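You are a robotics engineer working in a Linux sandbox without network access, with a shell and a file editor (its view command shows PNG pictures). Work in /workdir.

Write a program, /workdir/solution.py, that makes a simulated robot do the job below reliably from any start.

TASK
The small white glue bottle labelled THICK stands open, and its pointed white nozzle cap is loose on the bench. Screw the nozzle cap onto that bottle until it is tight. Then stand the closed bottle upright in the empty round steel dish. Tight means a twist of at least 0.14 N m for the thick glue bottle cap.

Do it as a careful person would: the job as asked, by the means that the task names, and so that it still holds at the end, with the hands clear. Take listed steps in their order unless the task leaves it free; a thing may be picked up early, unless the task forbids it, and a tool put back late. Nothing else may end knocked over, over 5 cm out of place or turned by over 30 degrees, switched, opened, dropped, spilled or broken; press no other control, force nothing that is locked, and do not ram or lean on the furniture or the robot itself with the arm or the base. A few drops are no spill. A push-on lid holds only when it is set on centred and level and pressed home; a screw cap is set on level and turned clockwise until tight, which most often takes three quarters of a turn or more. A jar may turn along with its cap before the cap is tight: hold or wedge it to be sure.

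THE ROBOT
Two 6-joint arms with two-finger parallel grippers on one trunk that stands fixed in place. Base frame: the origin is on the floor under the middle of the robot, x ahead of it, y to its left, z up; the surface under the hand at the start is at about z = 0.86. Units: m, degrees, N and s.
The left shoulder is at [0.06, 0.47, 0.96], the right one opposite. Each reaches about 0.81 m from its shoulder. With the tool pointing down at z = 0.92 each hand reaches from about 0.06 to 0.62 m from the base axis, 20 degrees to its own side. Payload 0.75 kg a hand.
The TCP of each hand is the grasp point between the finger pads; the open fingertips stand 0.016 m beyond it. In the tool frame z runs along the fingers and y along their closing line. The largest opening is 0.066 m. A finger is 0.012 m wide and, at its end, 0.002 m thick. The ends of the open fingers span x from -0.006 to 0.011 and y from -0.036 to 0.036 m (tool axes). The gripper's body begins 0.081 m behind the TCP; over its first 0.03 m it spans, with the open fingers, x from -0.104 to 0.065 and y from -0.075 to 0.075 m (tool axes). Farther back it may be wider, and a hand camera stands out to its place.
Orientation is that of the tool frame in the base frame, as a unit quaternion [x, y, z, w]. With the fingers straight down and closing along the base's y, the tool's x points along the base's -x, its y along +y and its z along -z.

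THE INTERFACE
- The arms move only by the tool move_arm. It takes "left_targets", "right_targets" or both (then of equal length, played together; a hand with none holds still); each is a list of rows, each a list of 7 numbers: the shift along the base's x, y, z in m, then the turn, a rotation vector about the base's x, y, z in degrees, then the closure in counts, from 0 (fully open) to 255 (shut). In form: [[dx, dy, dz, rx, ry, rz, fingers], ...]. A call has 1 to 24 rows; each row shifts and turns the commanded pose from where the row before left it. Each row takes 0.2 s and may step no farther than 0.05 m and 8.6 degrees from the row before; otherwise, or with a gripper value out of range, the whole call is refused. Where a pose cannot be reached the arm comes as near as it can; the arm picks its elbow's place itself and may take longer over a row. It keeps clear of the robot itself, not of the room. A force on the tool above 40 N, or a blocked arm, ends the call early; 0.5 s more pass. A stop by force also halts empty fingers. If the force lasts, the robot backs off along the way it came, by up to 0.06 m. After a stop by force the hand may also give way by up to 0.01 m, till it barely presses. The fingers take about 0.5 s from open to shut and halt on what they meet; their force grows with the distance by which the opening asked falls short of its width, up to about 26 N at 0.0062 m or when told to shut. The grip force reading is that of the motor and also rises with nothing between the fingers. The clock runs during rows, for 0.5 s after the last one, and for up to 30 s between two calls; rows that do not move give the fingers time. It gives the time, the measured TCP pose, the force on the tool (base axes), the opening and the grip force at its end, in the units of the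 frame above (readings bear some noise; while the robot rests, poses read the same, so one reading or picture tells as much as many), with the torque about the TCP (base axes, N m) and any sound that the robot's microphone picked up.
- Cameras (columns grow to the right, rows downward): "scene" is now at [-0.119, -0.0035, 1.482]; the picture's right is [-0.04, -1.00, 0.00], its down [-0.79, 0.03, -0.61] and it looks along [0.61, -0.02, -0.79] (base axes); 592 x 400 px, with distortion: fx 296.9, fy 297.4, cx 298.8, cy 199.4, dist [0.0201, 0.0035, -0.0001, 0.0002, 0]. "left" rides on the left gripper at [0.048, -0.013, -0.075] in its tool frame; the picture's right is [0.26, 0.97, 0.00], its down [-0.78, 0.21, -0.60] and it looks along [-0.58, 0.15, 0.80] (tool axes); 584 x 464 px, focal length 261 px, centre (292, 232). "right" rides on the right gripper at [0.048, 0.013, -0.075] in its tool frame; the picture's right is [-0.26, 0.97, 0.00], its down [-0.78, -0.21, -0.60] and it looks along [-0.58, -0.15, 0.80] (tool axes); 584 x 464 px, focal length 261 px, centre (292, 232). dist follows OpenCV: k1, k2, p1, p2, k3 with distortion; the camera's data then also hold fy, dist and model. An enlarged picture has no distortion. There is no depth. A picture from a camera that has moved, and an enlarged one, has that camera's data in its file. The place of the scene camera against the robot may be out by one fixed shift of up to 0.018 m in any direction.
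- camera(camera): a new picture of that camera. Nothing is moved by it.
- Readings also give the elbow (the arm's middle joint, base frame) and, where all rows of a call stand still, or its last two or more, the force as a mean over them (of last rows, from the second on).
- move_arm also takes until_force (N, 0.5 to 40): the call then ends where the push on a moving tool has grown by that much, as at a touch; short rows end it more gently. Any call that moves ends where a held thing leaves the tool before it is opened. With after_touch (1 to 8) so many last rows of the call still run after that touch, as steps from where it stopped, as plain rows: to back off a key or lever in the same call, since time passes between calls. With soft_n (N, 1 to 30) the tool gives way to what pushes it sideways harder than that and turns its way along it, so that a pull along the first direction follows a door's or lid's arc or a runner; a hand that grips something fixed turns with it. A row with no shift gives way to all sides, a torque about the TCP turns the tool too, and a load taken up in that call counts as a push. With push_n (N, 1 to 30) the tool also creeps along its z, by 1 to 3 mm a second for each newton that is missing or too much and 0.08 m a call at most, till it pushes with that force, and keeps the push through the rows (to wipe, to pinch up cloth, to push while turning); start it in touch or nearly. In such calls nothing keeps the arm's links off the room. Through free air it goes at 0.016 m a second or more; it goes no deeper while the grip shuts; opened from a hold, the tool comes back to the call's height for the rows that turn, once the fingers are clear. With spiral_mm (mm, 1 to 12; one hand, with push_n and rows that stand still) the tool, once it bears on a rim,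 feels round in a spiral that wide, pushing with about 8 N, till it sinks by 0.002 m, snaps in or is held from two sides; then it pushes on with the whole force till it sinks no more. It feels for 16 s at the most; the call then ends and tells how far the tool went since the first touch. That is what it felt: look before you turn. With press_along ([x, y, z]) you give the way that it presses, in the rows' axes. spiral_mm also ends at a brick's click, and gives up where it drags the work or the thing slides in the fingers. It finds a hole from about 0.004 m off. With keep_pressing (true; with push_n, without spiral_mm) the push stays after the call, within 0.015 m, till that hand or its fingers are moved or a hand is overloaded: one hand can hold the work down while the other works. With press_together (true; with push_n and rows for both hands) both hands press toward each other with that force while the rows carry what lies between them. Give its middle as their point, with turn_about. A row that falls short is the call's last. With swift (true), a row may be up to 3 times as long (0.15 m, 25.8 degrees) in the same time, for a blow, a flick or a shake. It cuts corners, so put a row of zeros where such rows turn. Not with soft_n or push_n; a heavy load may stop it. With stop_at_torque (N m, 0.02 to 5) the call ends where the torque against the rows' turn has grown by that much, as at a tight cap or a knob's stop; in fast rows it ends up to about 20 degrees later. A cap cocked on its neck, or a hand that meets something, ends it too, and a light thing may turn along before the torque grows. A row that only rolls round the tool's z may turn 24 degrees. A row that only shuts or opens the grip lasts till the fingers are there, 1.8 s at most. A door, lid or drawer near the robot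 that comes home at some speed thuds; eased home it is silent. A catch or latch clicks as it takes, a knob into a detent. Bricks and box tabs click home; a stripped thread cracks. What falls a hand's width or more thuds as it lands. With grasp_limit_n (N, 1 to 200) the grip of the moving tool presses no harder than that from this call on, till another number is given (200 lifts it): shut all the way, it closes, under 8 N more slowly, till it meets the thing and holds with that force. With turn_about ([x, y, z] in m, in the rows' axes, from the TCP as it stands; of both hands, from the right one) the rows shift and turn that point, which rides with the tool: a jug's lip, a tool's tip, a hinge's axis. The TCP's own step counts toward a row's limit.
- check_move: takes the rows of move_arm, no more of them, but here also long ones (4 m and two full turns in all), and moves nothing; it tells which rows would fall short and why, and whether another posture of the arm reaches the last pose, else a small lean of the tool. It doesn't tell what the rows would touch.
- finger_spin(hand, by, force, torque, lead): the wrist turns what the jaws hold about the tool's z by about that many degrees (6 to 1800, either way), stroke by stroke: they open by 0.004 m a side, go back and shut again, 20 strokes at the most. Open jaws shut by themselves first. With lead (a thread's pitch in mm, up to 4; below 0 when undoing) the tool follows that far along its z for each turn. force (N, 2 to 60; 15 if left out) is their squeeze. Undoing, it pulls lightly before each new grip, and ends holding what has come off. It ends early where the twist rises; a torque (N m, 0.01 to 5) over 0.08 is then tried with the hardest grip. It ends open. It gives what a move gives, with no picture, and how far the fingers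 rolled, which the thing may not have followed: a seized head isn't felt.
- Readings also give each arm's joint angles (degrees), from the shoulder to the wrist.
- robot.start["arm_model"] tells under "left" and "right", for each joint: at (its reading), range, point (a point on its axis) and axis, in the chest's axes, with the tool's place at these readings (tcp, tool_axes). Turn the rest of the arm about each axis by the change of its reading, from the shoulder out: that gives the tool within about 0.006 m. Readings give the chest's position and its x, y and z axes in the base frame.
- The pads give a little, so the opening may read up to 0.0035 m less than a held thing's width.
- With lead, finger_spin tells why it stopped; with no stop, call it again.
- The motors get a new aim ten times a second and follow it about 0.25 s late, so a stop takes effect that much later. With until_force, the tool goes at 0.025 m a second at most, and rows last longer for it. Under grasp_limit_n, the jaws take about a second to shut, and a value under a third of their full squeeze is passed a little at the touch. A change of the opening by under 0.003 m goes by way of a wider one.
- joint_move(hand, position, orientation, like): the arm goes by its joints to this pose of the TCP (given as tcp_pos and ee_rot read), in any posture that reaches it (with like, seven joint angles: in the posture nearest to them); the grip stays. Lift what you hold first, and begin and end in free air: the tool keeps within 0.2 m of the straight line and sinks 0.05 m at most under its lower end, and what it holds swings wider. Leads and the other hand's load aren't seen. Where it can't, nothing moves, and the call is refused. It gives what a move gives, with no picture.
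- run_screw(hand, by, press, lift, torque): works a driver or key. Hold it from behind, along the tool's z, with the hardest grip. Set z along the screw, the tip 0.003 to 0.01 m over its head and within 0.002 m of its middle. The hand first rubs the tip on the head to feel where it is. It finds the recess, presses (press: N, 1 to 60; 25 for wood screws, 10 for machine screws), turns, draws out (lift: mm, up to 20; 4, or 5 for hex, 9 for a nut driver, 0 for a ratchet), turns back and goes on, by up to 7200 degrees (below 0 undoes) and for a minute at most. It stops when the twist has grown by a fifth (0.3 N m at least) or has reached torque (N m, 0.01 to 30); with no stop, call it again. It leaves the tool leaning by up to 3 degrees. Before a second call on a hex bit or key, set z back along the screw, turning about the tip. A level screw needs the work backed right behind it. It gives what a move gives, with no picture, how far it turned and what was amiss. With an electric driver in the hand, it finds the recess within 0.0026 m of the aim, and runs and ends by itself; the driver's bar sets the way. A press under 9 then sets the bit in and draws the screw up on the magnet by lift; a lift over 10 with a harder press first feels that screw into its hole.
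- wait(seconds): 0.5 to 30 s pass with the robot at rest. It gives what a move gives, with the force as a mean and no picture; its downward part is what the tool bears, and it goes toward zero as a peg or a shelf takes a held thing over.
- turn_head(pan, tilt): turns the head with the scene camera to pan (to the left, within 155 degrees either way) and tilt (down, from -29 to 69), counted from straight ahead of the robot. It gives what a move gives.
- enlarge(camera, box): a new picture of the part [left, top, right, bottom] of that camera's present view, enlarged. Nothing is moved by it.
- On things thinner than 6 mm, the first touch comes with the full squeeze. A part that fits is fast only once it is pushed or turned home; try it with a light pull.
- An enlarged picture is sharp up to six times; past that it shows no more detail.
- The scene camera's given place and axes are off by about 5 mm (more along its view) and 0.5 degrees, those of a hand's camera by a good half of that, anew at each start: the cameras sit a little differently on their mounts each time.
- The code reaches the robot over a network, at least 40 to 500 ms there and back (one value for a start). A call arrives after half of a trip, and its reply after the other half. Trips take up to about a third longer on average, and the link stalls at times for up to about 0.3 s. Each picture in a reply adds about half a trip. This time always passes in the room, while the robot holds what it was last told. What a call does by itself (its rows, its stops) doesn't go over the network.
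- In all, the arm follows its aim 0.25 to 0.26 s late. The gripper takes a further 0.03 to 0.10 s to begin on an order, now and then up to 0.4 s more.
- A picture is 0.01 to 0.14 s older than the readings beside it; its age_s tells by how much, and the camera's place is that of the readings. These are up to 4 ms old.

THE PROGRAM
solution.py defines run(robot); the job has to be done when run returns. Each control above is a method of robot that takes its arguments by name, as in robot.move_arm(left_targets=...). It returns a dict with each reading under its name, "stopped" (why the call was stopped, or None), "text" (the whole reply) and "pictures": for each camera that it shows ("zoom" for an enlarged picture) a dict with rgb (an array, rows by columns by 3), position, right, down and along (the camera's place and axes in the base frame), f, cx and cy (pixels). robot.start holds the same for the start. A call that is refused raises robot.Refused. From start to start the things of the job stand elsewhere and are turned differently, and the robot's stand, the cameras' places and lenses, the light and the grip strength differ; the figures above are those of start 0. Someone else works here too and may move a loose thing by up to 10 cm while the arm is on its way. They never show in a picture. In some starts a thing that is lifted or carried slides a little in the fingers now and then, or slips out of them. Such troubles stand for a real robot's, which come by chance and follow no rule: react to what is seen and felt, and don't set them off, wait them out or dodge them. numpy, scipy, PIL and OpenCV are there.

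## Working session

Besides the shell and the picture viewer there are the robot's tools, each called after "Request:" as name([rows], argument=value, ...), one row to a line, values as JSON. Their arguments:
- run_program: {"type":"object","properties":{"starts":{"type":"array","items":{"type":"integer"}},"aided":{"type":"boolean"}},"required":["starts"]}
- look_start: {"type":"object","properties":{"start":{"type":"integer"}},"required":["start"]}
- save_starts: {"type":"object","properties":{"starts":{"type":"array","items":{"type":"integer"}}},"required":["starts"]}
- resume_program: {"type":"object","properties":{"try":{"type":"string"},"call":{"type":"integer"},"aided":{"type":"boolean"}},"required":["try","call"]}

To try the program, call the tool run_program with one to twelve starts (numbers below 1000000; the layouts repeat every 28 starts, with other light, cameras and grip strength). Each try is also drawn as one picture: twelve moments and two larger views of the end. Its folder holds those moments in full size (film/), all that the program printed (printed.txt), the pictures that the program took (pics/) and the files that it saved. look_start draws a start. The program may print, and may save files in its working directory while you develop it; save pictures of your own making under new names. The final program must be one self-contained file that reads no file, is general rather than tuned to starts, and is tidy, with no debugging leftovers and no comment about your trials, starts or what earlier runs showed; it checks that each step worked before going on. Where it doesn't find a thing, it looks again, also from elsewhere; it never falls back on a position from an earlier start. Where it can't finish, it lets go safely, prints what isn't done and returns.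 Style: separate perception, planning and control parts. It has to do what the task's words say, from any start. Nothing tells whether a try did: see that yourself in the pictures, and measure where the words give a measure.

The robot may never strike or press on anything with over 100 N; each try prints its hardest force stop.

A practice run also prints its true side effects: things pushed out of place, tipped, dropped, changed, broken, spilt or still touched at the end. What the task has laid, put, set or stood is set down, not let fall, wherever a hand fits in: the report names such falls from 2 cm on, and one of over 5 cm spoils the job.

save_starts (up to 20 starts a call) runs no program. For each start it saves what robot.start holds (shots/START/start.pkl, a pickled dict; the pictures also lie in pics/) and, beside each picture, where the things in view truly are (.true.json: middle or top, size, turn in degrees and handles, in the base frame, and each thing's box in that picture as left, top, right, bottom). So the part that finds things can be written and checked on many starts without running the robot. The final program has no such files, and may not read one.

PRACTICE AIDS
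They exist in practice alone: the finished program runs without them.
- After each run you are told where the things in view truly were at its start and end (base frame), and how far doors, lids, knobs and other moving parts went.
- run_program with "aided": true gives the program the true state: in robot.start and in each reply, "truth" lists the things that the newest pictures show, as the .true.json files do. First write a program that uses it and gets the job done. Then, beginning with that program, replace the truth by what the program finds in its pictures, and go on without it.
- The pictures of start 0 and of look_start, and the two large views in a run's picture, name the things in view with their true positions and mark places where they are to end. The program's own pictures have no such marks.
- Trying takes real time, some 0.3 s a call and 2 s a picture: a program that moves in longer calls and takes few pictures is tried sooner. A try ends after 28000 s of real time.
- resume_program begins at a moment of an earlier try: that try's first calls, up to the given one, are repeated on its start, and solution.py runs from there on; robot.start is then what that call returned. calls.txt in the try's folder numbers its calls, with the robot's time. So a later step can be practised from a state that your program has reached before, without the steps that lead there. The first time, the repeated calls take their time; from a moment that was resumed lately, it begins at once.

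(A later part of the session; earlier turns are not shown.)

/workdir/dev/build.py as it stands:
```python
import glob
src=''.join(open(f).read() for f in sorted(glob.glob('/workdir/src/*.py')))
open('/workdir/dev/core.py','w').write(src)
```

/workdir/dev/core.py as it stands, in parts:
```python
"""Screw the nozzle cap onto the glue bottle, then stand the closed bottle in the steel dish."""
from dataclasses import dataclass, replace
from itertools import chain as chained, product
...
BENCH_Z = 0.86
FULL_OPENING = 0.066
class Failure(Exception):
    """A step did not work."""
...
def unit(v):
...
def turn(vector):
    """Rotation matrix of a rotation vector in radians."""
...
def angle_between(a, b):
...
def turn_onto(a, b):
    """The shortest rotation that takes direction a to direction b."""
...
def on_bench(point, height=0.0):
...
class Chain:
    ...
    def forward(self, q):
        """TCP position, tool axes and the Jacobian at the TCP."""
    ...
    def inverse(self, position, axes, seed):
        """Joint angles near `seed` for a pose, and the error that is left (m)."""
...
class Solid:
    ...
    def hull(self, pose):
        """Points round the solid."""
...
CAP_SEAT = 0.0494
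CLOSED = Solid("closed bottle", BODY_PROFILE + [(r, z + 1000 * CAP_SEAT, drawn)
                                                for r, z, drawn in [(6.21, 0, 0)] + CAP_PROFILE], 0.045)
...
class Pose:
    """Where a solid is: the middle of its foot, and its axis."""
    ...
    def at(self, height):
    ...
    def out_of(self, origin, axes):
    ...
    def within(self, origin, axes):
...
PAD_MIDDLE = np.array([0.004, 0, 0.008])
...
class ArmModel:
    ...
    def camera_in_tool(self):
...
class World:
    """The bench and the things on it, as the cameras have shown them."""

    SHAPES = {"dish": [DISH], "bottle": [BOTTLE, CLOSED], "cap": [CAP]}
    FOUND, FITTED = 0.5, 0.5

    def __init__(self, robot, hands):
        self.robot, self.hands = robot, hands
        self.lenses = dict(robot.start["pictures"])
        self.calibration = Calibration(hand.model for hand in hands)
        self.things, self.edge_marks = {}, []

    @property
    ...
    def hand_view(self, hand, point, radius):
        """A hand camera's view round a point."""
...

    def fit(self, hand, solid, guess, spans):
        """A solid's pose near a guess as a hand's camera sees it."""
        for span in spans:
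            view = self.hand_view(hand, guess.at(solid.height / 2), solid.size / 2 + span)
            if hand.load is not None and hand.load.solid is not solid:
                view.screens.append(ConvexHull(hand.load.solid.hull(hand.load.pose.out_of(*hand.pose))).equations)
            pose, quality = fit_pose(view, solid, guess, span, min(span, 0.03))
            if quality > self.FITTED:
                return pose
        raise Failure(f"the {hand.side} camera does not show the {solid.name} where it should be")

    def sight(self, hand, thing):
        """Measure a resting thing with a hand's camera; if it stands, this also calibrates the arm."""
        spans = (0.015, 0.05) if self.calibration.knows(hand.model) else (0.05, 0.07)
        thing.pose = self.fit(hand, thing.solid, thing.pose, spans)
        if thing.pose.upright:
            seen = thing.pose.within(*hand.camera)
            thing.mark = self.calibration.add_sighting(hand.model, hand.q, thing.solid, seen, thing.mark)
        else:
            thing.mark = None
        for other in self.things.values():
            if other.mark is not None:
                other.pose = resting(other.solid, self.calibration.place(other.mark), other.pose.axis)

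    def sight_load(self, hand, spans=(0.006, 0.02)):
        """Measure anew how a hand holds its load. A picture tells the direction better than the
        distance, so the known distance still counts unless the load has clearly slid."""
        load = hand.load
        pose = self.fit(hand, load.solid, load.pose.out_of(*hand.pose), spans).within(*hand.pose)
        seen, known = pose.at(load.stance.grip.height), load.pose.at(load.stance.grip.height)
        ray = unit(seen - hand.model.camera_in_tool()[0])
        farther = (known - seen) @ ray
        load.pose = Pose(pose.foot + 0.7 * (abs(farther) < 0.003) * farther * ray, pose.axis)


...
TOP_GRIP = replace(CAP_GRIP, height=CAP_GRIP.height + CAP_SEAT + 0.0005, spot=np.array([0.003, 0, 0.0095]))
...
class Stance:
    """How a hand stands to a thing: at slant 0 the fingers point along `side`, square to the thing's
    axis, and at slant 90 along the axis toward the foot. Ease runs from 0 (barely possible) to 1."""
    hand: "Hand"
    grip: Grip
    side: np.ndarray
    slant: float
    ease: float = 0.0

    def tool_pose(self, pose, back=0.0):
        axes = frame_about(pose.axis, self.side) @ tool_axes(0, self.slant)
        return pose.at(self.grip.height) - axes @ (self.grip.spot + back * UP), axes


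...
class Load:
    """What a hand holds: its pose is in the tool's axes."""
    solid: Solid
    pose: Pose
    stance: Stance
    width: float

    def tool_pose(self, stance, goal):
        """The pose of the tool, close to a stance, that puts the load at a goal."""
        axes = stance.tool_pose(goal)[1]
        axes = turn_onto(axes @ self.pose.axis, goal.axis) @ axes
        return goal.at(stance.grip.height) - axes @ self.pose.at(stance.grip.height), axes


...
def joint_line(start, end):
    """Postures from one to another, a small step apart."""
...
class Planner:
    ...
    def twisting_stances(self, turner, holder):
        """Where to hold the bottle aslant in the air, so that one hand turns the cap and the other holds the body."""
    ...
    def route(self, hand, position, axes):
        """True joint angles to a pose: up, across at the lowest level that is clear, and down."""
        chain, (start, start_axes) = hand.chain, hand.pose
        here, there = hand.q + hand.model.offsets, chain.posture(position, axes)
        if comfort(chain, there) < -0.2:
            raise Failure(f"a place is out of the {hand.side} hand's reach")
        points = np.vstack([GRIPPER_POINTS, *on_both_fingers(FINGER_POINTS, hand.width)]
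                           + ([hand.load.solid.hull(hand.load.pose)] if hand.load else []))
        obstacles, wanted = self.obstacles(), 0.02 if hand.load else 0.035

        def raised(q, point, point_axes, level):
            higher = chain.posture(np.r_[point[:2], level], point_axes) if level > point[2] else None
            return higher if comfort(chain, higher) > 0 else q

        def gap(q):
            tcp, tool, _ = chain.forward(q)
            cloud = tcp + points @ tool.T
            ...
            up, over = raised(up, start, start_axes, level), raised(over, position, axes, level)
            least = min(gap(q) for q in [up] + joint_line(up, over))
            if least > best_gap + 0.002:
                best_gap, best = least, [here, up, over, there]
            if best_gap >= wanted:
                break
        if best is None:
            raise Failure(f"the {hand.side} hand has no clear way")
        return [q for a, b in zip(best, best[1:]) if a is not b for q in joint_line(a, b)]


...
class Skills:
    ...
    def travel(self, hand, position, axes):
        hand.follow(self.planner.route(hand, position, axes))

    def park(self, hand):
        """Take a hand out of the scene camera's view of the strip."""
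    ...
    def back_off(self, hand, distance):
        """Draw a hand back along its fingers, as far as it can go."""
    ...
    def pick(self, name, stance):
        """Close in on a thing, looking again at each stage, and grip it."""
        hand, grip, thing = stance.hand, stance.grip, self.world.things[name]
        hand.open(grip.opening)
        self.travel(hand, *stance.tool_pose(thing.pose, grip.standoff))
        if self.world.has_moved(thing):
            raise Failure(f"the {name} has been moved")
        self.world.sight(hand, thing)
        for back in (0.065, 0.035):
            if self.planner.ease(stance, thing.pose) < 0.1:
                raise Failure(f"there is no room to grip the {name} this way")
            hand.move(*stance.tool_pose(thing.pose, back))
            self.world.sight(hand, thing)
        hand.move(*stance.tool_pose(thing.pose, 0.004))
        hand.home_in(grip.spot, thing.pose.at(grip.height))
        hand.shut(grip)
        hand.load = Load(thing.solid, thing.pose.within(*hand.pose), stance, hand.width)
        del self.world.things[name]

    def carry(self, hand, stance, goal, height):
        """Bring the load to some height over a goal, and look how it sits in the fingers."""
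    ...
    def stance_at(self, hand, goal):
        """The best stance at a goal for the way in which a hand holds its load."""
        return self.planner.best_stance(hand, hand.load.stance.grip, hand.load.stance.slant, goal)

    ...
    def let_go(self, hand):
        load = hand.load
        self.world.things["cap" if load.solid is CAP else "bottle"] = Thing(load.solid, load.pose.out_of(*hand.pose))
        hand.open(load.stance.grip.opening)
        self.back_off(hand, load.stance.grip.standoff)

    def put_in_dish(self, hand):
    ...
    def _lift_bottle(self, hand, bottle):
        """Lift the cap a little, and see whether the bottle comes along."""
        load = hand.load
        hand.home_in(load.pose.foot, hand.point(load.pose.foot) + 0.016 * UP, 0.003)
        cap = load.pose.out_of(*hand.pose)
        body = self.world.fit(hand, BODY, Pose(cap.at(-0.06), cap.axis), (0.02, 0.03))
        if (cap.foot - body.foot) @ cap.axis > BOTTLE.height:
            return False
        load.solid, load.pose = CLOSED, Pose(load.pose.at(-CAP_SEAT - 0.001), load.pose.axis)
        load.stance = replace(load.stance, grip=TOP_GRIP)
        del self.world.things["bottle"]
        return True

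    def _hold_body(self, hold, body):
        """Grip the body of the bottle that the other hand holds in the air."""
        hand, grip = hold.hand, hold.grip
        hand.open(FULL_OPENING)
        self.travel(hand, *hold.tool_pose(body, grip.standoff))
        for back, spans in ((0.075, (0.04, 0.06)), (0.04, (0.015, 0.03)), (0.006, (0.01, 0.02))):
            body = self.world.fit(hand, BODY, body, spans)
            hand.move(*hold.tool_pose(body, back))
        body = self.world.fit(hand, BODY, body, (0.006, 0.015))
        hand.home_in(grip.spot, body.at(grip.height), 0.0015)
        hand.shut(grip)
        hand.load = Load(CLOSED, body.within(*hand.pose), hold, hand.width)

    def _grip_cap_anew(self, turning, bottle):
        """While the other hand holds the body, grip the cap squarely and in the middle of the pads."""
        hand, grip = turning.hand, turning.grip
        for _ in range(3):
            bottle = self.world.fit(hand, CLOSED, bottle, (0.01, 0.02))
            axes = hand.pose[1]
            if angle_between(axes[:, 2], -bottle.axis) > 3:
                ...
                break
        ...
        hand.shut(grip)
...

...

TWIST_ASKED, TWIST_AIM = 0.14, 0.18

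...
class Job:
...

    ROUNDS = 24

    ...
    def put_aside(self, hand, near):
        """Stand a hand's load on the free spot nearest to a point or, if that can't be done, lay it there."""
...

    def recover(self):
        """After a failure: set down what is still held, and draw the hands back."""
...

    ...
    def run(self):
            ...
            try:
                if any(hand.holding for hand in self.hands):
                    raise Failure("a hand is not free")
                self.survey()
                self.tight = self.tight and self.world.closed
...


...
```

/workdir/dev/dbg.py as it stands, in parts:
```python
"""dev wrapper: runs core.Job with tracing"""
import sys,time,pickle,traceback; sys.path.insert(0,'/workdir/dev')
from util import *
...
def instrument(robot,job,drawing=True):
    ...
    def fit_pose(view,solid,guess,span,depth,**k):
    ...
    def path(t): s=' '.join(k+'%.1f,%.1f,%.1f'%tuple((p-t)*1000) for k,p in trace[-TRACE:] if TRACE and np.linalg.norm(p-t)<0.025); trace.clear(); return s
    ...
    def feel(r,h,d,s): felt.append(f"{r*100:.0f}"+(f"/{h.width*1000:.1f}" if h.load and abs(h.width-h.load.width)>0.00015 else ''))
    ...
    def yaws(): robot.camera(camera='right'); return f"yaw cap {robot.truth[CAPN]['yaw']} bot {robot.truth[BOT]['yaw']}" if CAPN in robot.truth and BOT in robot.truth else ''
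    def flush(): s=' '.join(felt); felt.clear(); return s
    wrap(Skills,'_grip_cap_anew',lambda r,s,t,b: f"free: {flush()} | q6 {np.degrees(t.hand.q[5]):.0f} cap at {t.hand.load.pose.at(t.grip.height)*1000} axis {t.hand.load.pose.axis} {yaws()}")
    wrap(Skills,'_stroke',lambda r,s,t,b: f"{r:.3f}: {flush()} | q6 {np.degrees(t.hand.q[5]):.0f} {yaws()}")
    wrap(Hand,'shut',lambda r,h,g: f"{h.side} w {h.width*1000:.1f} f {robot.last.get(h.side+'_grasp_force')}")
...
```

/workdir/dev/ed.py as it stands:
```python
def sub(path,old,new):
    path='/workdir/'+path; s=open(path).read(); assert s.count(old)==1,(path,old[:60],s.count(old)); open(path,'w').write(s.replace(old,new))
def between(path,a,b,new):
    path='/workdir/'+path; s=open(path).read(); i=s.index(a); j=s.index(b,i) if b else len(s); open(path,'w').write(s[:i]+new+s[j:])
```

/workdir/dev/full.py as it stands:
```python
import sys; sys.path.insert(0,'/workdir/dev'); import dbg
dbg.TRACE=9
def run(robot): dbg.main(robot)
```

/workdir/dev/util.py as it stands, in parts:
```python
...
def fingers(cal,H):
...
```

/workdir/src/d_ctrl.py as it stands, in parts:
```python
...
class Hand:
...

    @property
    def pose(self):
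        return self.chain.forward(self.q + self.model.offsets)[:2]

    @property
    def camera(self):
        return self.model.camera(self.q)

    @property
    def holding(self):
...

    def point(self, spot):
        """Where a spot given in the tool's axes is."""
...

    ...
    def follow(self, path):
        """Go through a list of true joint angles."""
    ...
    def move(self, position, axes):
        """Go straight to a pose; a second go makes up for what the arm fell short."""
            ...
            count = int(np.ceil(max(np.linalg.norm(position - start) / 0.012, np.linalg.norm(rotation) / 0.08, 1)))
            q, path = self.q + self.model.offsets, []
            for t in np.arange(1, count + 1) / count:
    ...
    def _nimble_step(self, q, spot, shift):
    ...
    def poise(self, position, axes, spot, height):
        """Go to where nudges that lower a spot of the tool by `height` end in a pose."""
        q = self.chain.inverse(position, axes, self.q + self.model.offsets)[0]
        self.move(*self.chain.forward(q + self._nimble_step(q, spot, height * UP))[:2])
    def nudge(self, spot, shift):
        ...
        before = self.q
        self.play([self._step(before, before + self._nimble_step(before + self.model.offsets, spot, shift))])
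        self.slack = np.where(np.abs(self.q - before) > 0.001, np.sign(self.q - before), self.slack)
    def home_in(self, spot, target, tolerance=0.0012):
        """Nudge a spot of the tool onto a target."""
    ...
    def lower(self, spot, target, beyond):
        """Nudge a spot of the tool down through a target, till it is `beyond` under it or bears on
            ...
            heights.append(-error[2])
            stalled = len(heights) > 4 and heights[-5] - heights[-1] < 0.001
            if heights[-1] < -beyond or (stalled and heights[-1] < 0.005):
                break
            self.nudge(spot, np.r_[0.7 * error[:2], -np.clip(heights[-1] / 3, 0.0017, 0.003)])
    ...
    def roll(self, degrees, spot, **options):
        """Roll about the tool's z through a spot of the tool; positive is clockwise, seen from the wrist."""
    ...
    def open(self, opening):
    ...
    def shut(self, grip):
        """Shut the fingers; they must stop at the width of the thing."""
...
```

```bash
cd /workdir && cat > /tmp/e.py <<'EOF'
import sys; sys.path.insert(0,'/workdir/dev')
from ed import *
a,b,s,c,d,e=[f'src/{n}.py' for n in 'a_geo b_perc b_scene c_plan d_ctrl e_job'.split()]
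sub(a,'from dataclasses import','from contextlib import suppress\nfrom dataclasses import')
sub(a,'''    @property
    def tilt(self):''','''    def swung(self, pivot, rotation):
        return Pose(pivot + rotation @ (self.foot - pivot), rotation @ self.axis)

    @property
    def tilt(self):''')
sub(s,'FOUND, FITTED = 0.5, 0.5','FOUND, FITTED, SURE = 0.5, 0.5, 0.7\n    SWINGS = np.radians([9, -9, 18, -18, 30, -30, 45, -45])')
between(s,'    def fit(self, hand','    def sight(self','''    def fit(self, hand, solid, guess, spans, holder=None):
        """A solid's pose near a guess as a hand's camera sees it; it may have swung in a holder's fingers."""
        guesses, best, best_quality = [guess], None, self.FITTED
        if holder is not None:
            guesses += [guess.swung(holder.point(PAD_MIDDLE), turn(a * holder.pose[1][:, 1])) for a in self.SWINGS]
        for span in spans:
            view = self.hand_view(hand, guess.at(solid.height / 2), solid.size / 2 + span)
            if hand.load is not None and hand.load.solid is not solid:
                view.screens.append(ConvexHull(hand.load.solid.hull(hand.load.pose.out_of(*hand.pose))).equations)
            for start in guesses:
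                pose, quality = fit_pose(view, solid, start, span, min(span, 0.03))
                if quality > self.SURE:
                    return pose
                if quality > best_quality:
                    best, best_quality = pose, quality
        if best is None:
            raise Failure(f"the {hand.side} camera does not show the {solid.name} where it should be")
        return best

''')
between(s,'    def sight_load(self',None,'''    def sight_load(self, hand):
        """Measure anew how a hand holds its load. A picture tells the direction better than the
        distance, so the known distance still counts unless the load has clearly slid."""
        load = hand.load
        pose = self.fit(hand, load.solid, load.pose.out_of(*hand.pose), (0.008, 0.02), hand).within(*hand.pose)
        seen, known = pose.at(load.grip.height), load.pose.at(load.grip.height)
        ray = unit(seen - hand.model.camera_in_tool()[0])
        farther = (known - seen) @ ray
        load.pose = Pose(pose.foot + 0.7 * (abs(farther) < 0.003) * farther * ray, pose.axis)
''')
sub(c,'''    stance: Stance
    width: float

''','''    grip: Grip
    width: float

    @property
    def slant(self):
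        return np.degrees(np.arctan2(-self.pose.axis[2], -self.pose.axis[0]))

''')
sub(c,'"""True joint angles to a pose: up,','"""The postures on the way to a pose: up,')
sub(c,'here, there = hand.q + hand.model.offsets, chain','here, there = hand.posture, chain')
sub(c,'0.02 if hand.load else 0.035','0.026 if hand.load else 0.035')
sub(c,'return [q for a, b in zip(best, best[1:]) if a is not b for q in joint_line(a, b)]','return [b for a, b in zip(best, best[1:]) if a is not b]')
sub(d,'''    @property
    def pose(self):
        return self.chain.forward(self.q + self.model.offsets)[:2]
''','''    @property
    def posture(self):
        """The true joint angles."""
        return self.q + self.model.offsets

    @property
    def pose(self):
        return self.chain.forward(self.posture)[:2]
''')
sub(d,'q, path = self.q + self.model.offsets, []','q, path = self.posture, []')
sub(d,'self.chain.inverse(position, axes, self.q + self.model.offsets)[0]','self.chain.inverse(position, axes, self.posture)[0]')
sub(d,'self._nimble_step(before + self.model.offsets, spot, shift)','self._nimble_step(self.posture, spot, shift)')
sub(d,'''            stalled = len(heights) > 4 and heights[-5] - heights[-1] < 0.001
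            if heights[-1] < -beyond or (stalled and heights[-1] < 0.005):
''','''            patience = 5 if heights[-1] < 0.005 else 7
            if heights[-1] < -beyond or len(heights) >= patience and heights[-patience] - heights[-1] < 0.001:
''')
sub(e,'        hand.follow(self.planner.route(hand, position, axes))','''        for posture in self.planner.route(hand, position, axes):
            hand.follow(joint_line(hand.posture, posture))''')
sub(e,'thing.pose.within(*hand.pose), stance, hand.width)','thing.pose.within(*hand.pose), grip, hand.width)')
sub(e,'hand.load.stance.grip, hand.load.stance.slant, goal)','hand.load.grip, hand.load.slant, goal)')
sub(e,'''        hand.open(load.stance.grip.opening)
        self.back_off(hand, load.stance.grip.standoff)
''','''        hand.open(load.grip.opening)
        self.back_off(hand, load.grip.standoff)

    def release(self, hand):
        """The last resort with a load: lower it where it is till it bears on something, and let go."""
        with suppress(Failure):
            hand.lower(PAD_MIDDLE, on_bench(hand.point(PAD_MIDDLE), 0.01), 0.0)
        if hand.holding:
            self.let_go(hand)
''')
sub(e,'''        load.solid, load.pose = CLOSED, Pose(load.pose.at(-CAP_SEAT - 0.001), load.pose.axis)
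        load.stance = replace(load.stance, grip=TOP_GRIP)
''','''        hand.load = Load(CLOSED, Pose(load.pose.at(-CAP_SEAT - 0.001), load.pose.axis), TOP_GRIP, load.width)
''')
sub(e,'body.within(*hand.pose), hold, hand.width)','body.within(*hand.pose), grip, hand.width)')
between(e,'    def _grip_cap_anew','TWIST_ASKED, TWIST_AIM','''    def _grip_cap_anew(self, hand, holder, bottle):
        """While the other hand holds the body, grip the cap squarely and in the middle of the pads."""
        grip = TOP_GRIP
        for _ in range(3):
            bottle = self.world.fit(hand, CLOSED, bottle, (0.01, 0.02), holder)
            axes = hand.pose[1]
            if angle_between(axes[:, 2], -bottle.axis) > 3:
                axes = turn_onto(axes[:, 2], -bottle.axis) @ axes
                hand.move(bottle.at(grip.height) - axes @ grip.spot, axes)
            elif np.linalg.norm(hand.point(grip.spot) - bottle.at(grip.height)) < 0.0015:
                break
            hand.home_in(grip.spot, bottle.at(grip.height), 0.001)
        hand.shut(grip)
        hand.load = Load(CLOSED, bottle.within(*hand.pose), grip, hand.width)

    def _stroke(self, hand, holder, bottle):
        """One turn of the cap from a new grip; gives the twist that it was seen to bear. The readings
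        are noisy, so once they rise, some more short steps are taken and their mean is the measure."""
        spot = TOP_GRIP.spot
        hand.open(TOP_GRIP.opening)
        if hand.q[5] > 0:
            hand.roll(-120 - np.degrees(hand.q[5]), spot)
        friction = np.mean([hand.feel(3, spot) for _ in range(12)][1:])
        self._grip_cap_anew(hand, holder, bottle)
        twists, steps_left = [], 10
        while steps_left and hand.q[5] < np.radians(165) and hand.width > hand.load.width - 0.001:
            bears = steps_left < 10 or sum(twists[-6:]) > 6 * TWIST_ASKED
            twists.append(hand.feel(1.3 if bears else 4, spot) - friction)
            steps_left -= bears
        return float(sum(twists[-10:]) / 10)

    def tighten(self, turner, holder):
        """Hold the body with one hand and turn the cap with the other till it is tight; gives the twist."""
        pose, turning, hold = self.planner.twisting_stances(turner, holder)
        self.carry(turner, turning, pose, 0.0)
        bottle = turner.load.pose.out_of(*turner.pose)
        self._hold_body(hold, bottle)
        twist = 0.0
        for _ in range(4):
            try:
                twist = max(twist, self._stroke(turner, holder, bottle))
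                if twist > TWIST_AIM:
                    break
            except Failure:
                if not holder.holding:
                    raise
        turner.open(TOP_GRIP.opening)
        self._grip_cap_anew(turner, holder, bottle)
        holder.open(FULL_OPENING)
        self.back_off(holder, hold.grip.standoff)
        self.park(holder)
        return twist


''')
between(e,'    def recover(self):','    @property\n    def delivered','''    def clear(self, hand):
        """Set down what a hand still holds, and draw it back."""
        if hand.holding:
            with suppress(Failure):
                self.put_aside(hand, hand.pose[0])
        if hand.holding:
            self.skills.release(hand)
        elif hand.pose[0][2] < BENCH_Z + 0.15:
            hand.open(min(max(hand.width + 0.02, 0.045), FULL_OPENING))
            self.skills.back_off(hand, 0.08)
        self.skills.park(hand)

    def recover(self):
        """After a failure: clear both hands, the empty one first."""
        if self.right.holding:
            self.left.load = None
        for hand in sorted(self.hands, key=lambda hand: hand.holding):
            try:
                self.clear(hand)
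            except Failure as failure:
                print(f"While clearing up: {failure}.")

''')
sub(e,'''                if any(hand.holding for hand in self.hands):
                    raise Failure("a hand is not free")
''','')
sub(e,'ROUNDS = 24','ROUNDS = 20')
g='dev/dbg.py'
sub(g,'''lambda r,s,t,b: f"free: {flush()} | q6 {np.degrees(t.hand.q[5]):.0f} cap at {t.hand.load.pose.at(t.grip.height)*1000} axis {t.hand.load.pose.axis} {yaws()}")''','''lambda r,s,h,o,b: f"free: {flush()} | q6 {np.degrees(h.q[5]):.0f} cap at {h.load.pose.at(h.load.grip.height)*1000} axis {h.load.pose.axis} {yaws()}")''')
sub(g,'''lambda r,s,t,b: f"{r:.3f}: {flush()} | q6 {np.degrees(t.hand.q[5]):.0f} {yaws()}")''','''lambda r,s,h,o,b: f"{r:.3f}: {flush()} | q6 {np.degrees(h.q[5]):.0f} {yaws()}")''')
EOF
python3 /tmp/e.py && python3 dev/build.py && python3 -c "import sys; sys.path.insert(0,'dev'); import core" && grep -n "\.stance\b" src/*.py dev/dbg.py; cp dev/full.py solution.py
```

```text
(no output)
```

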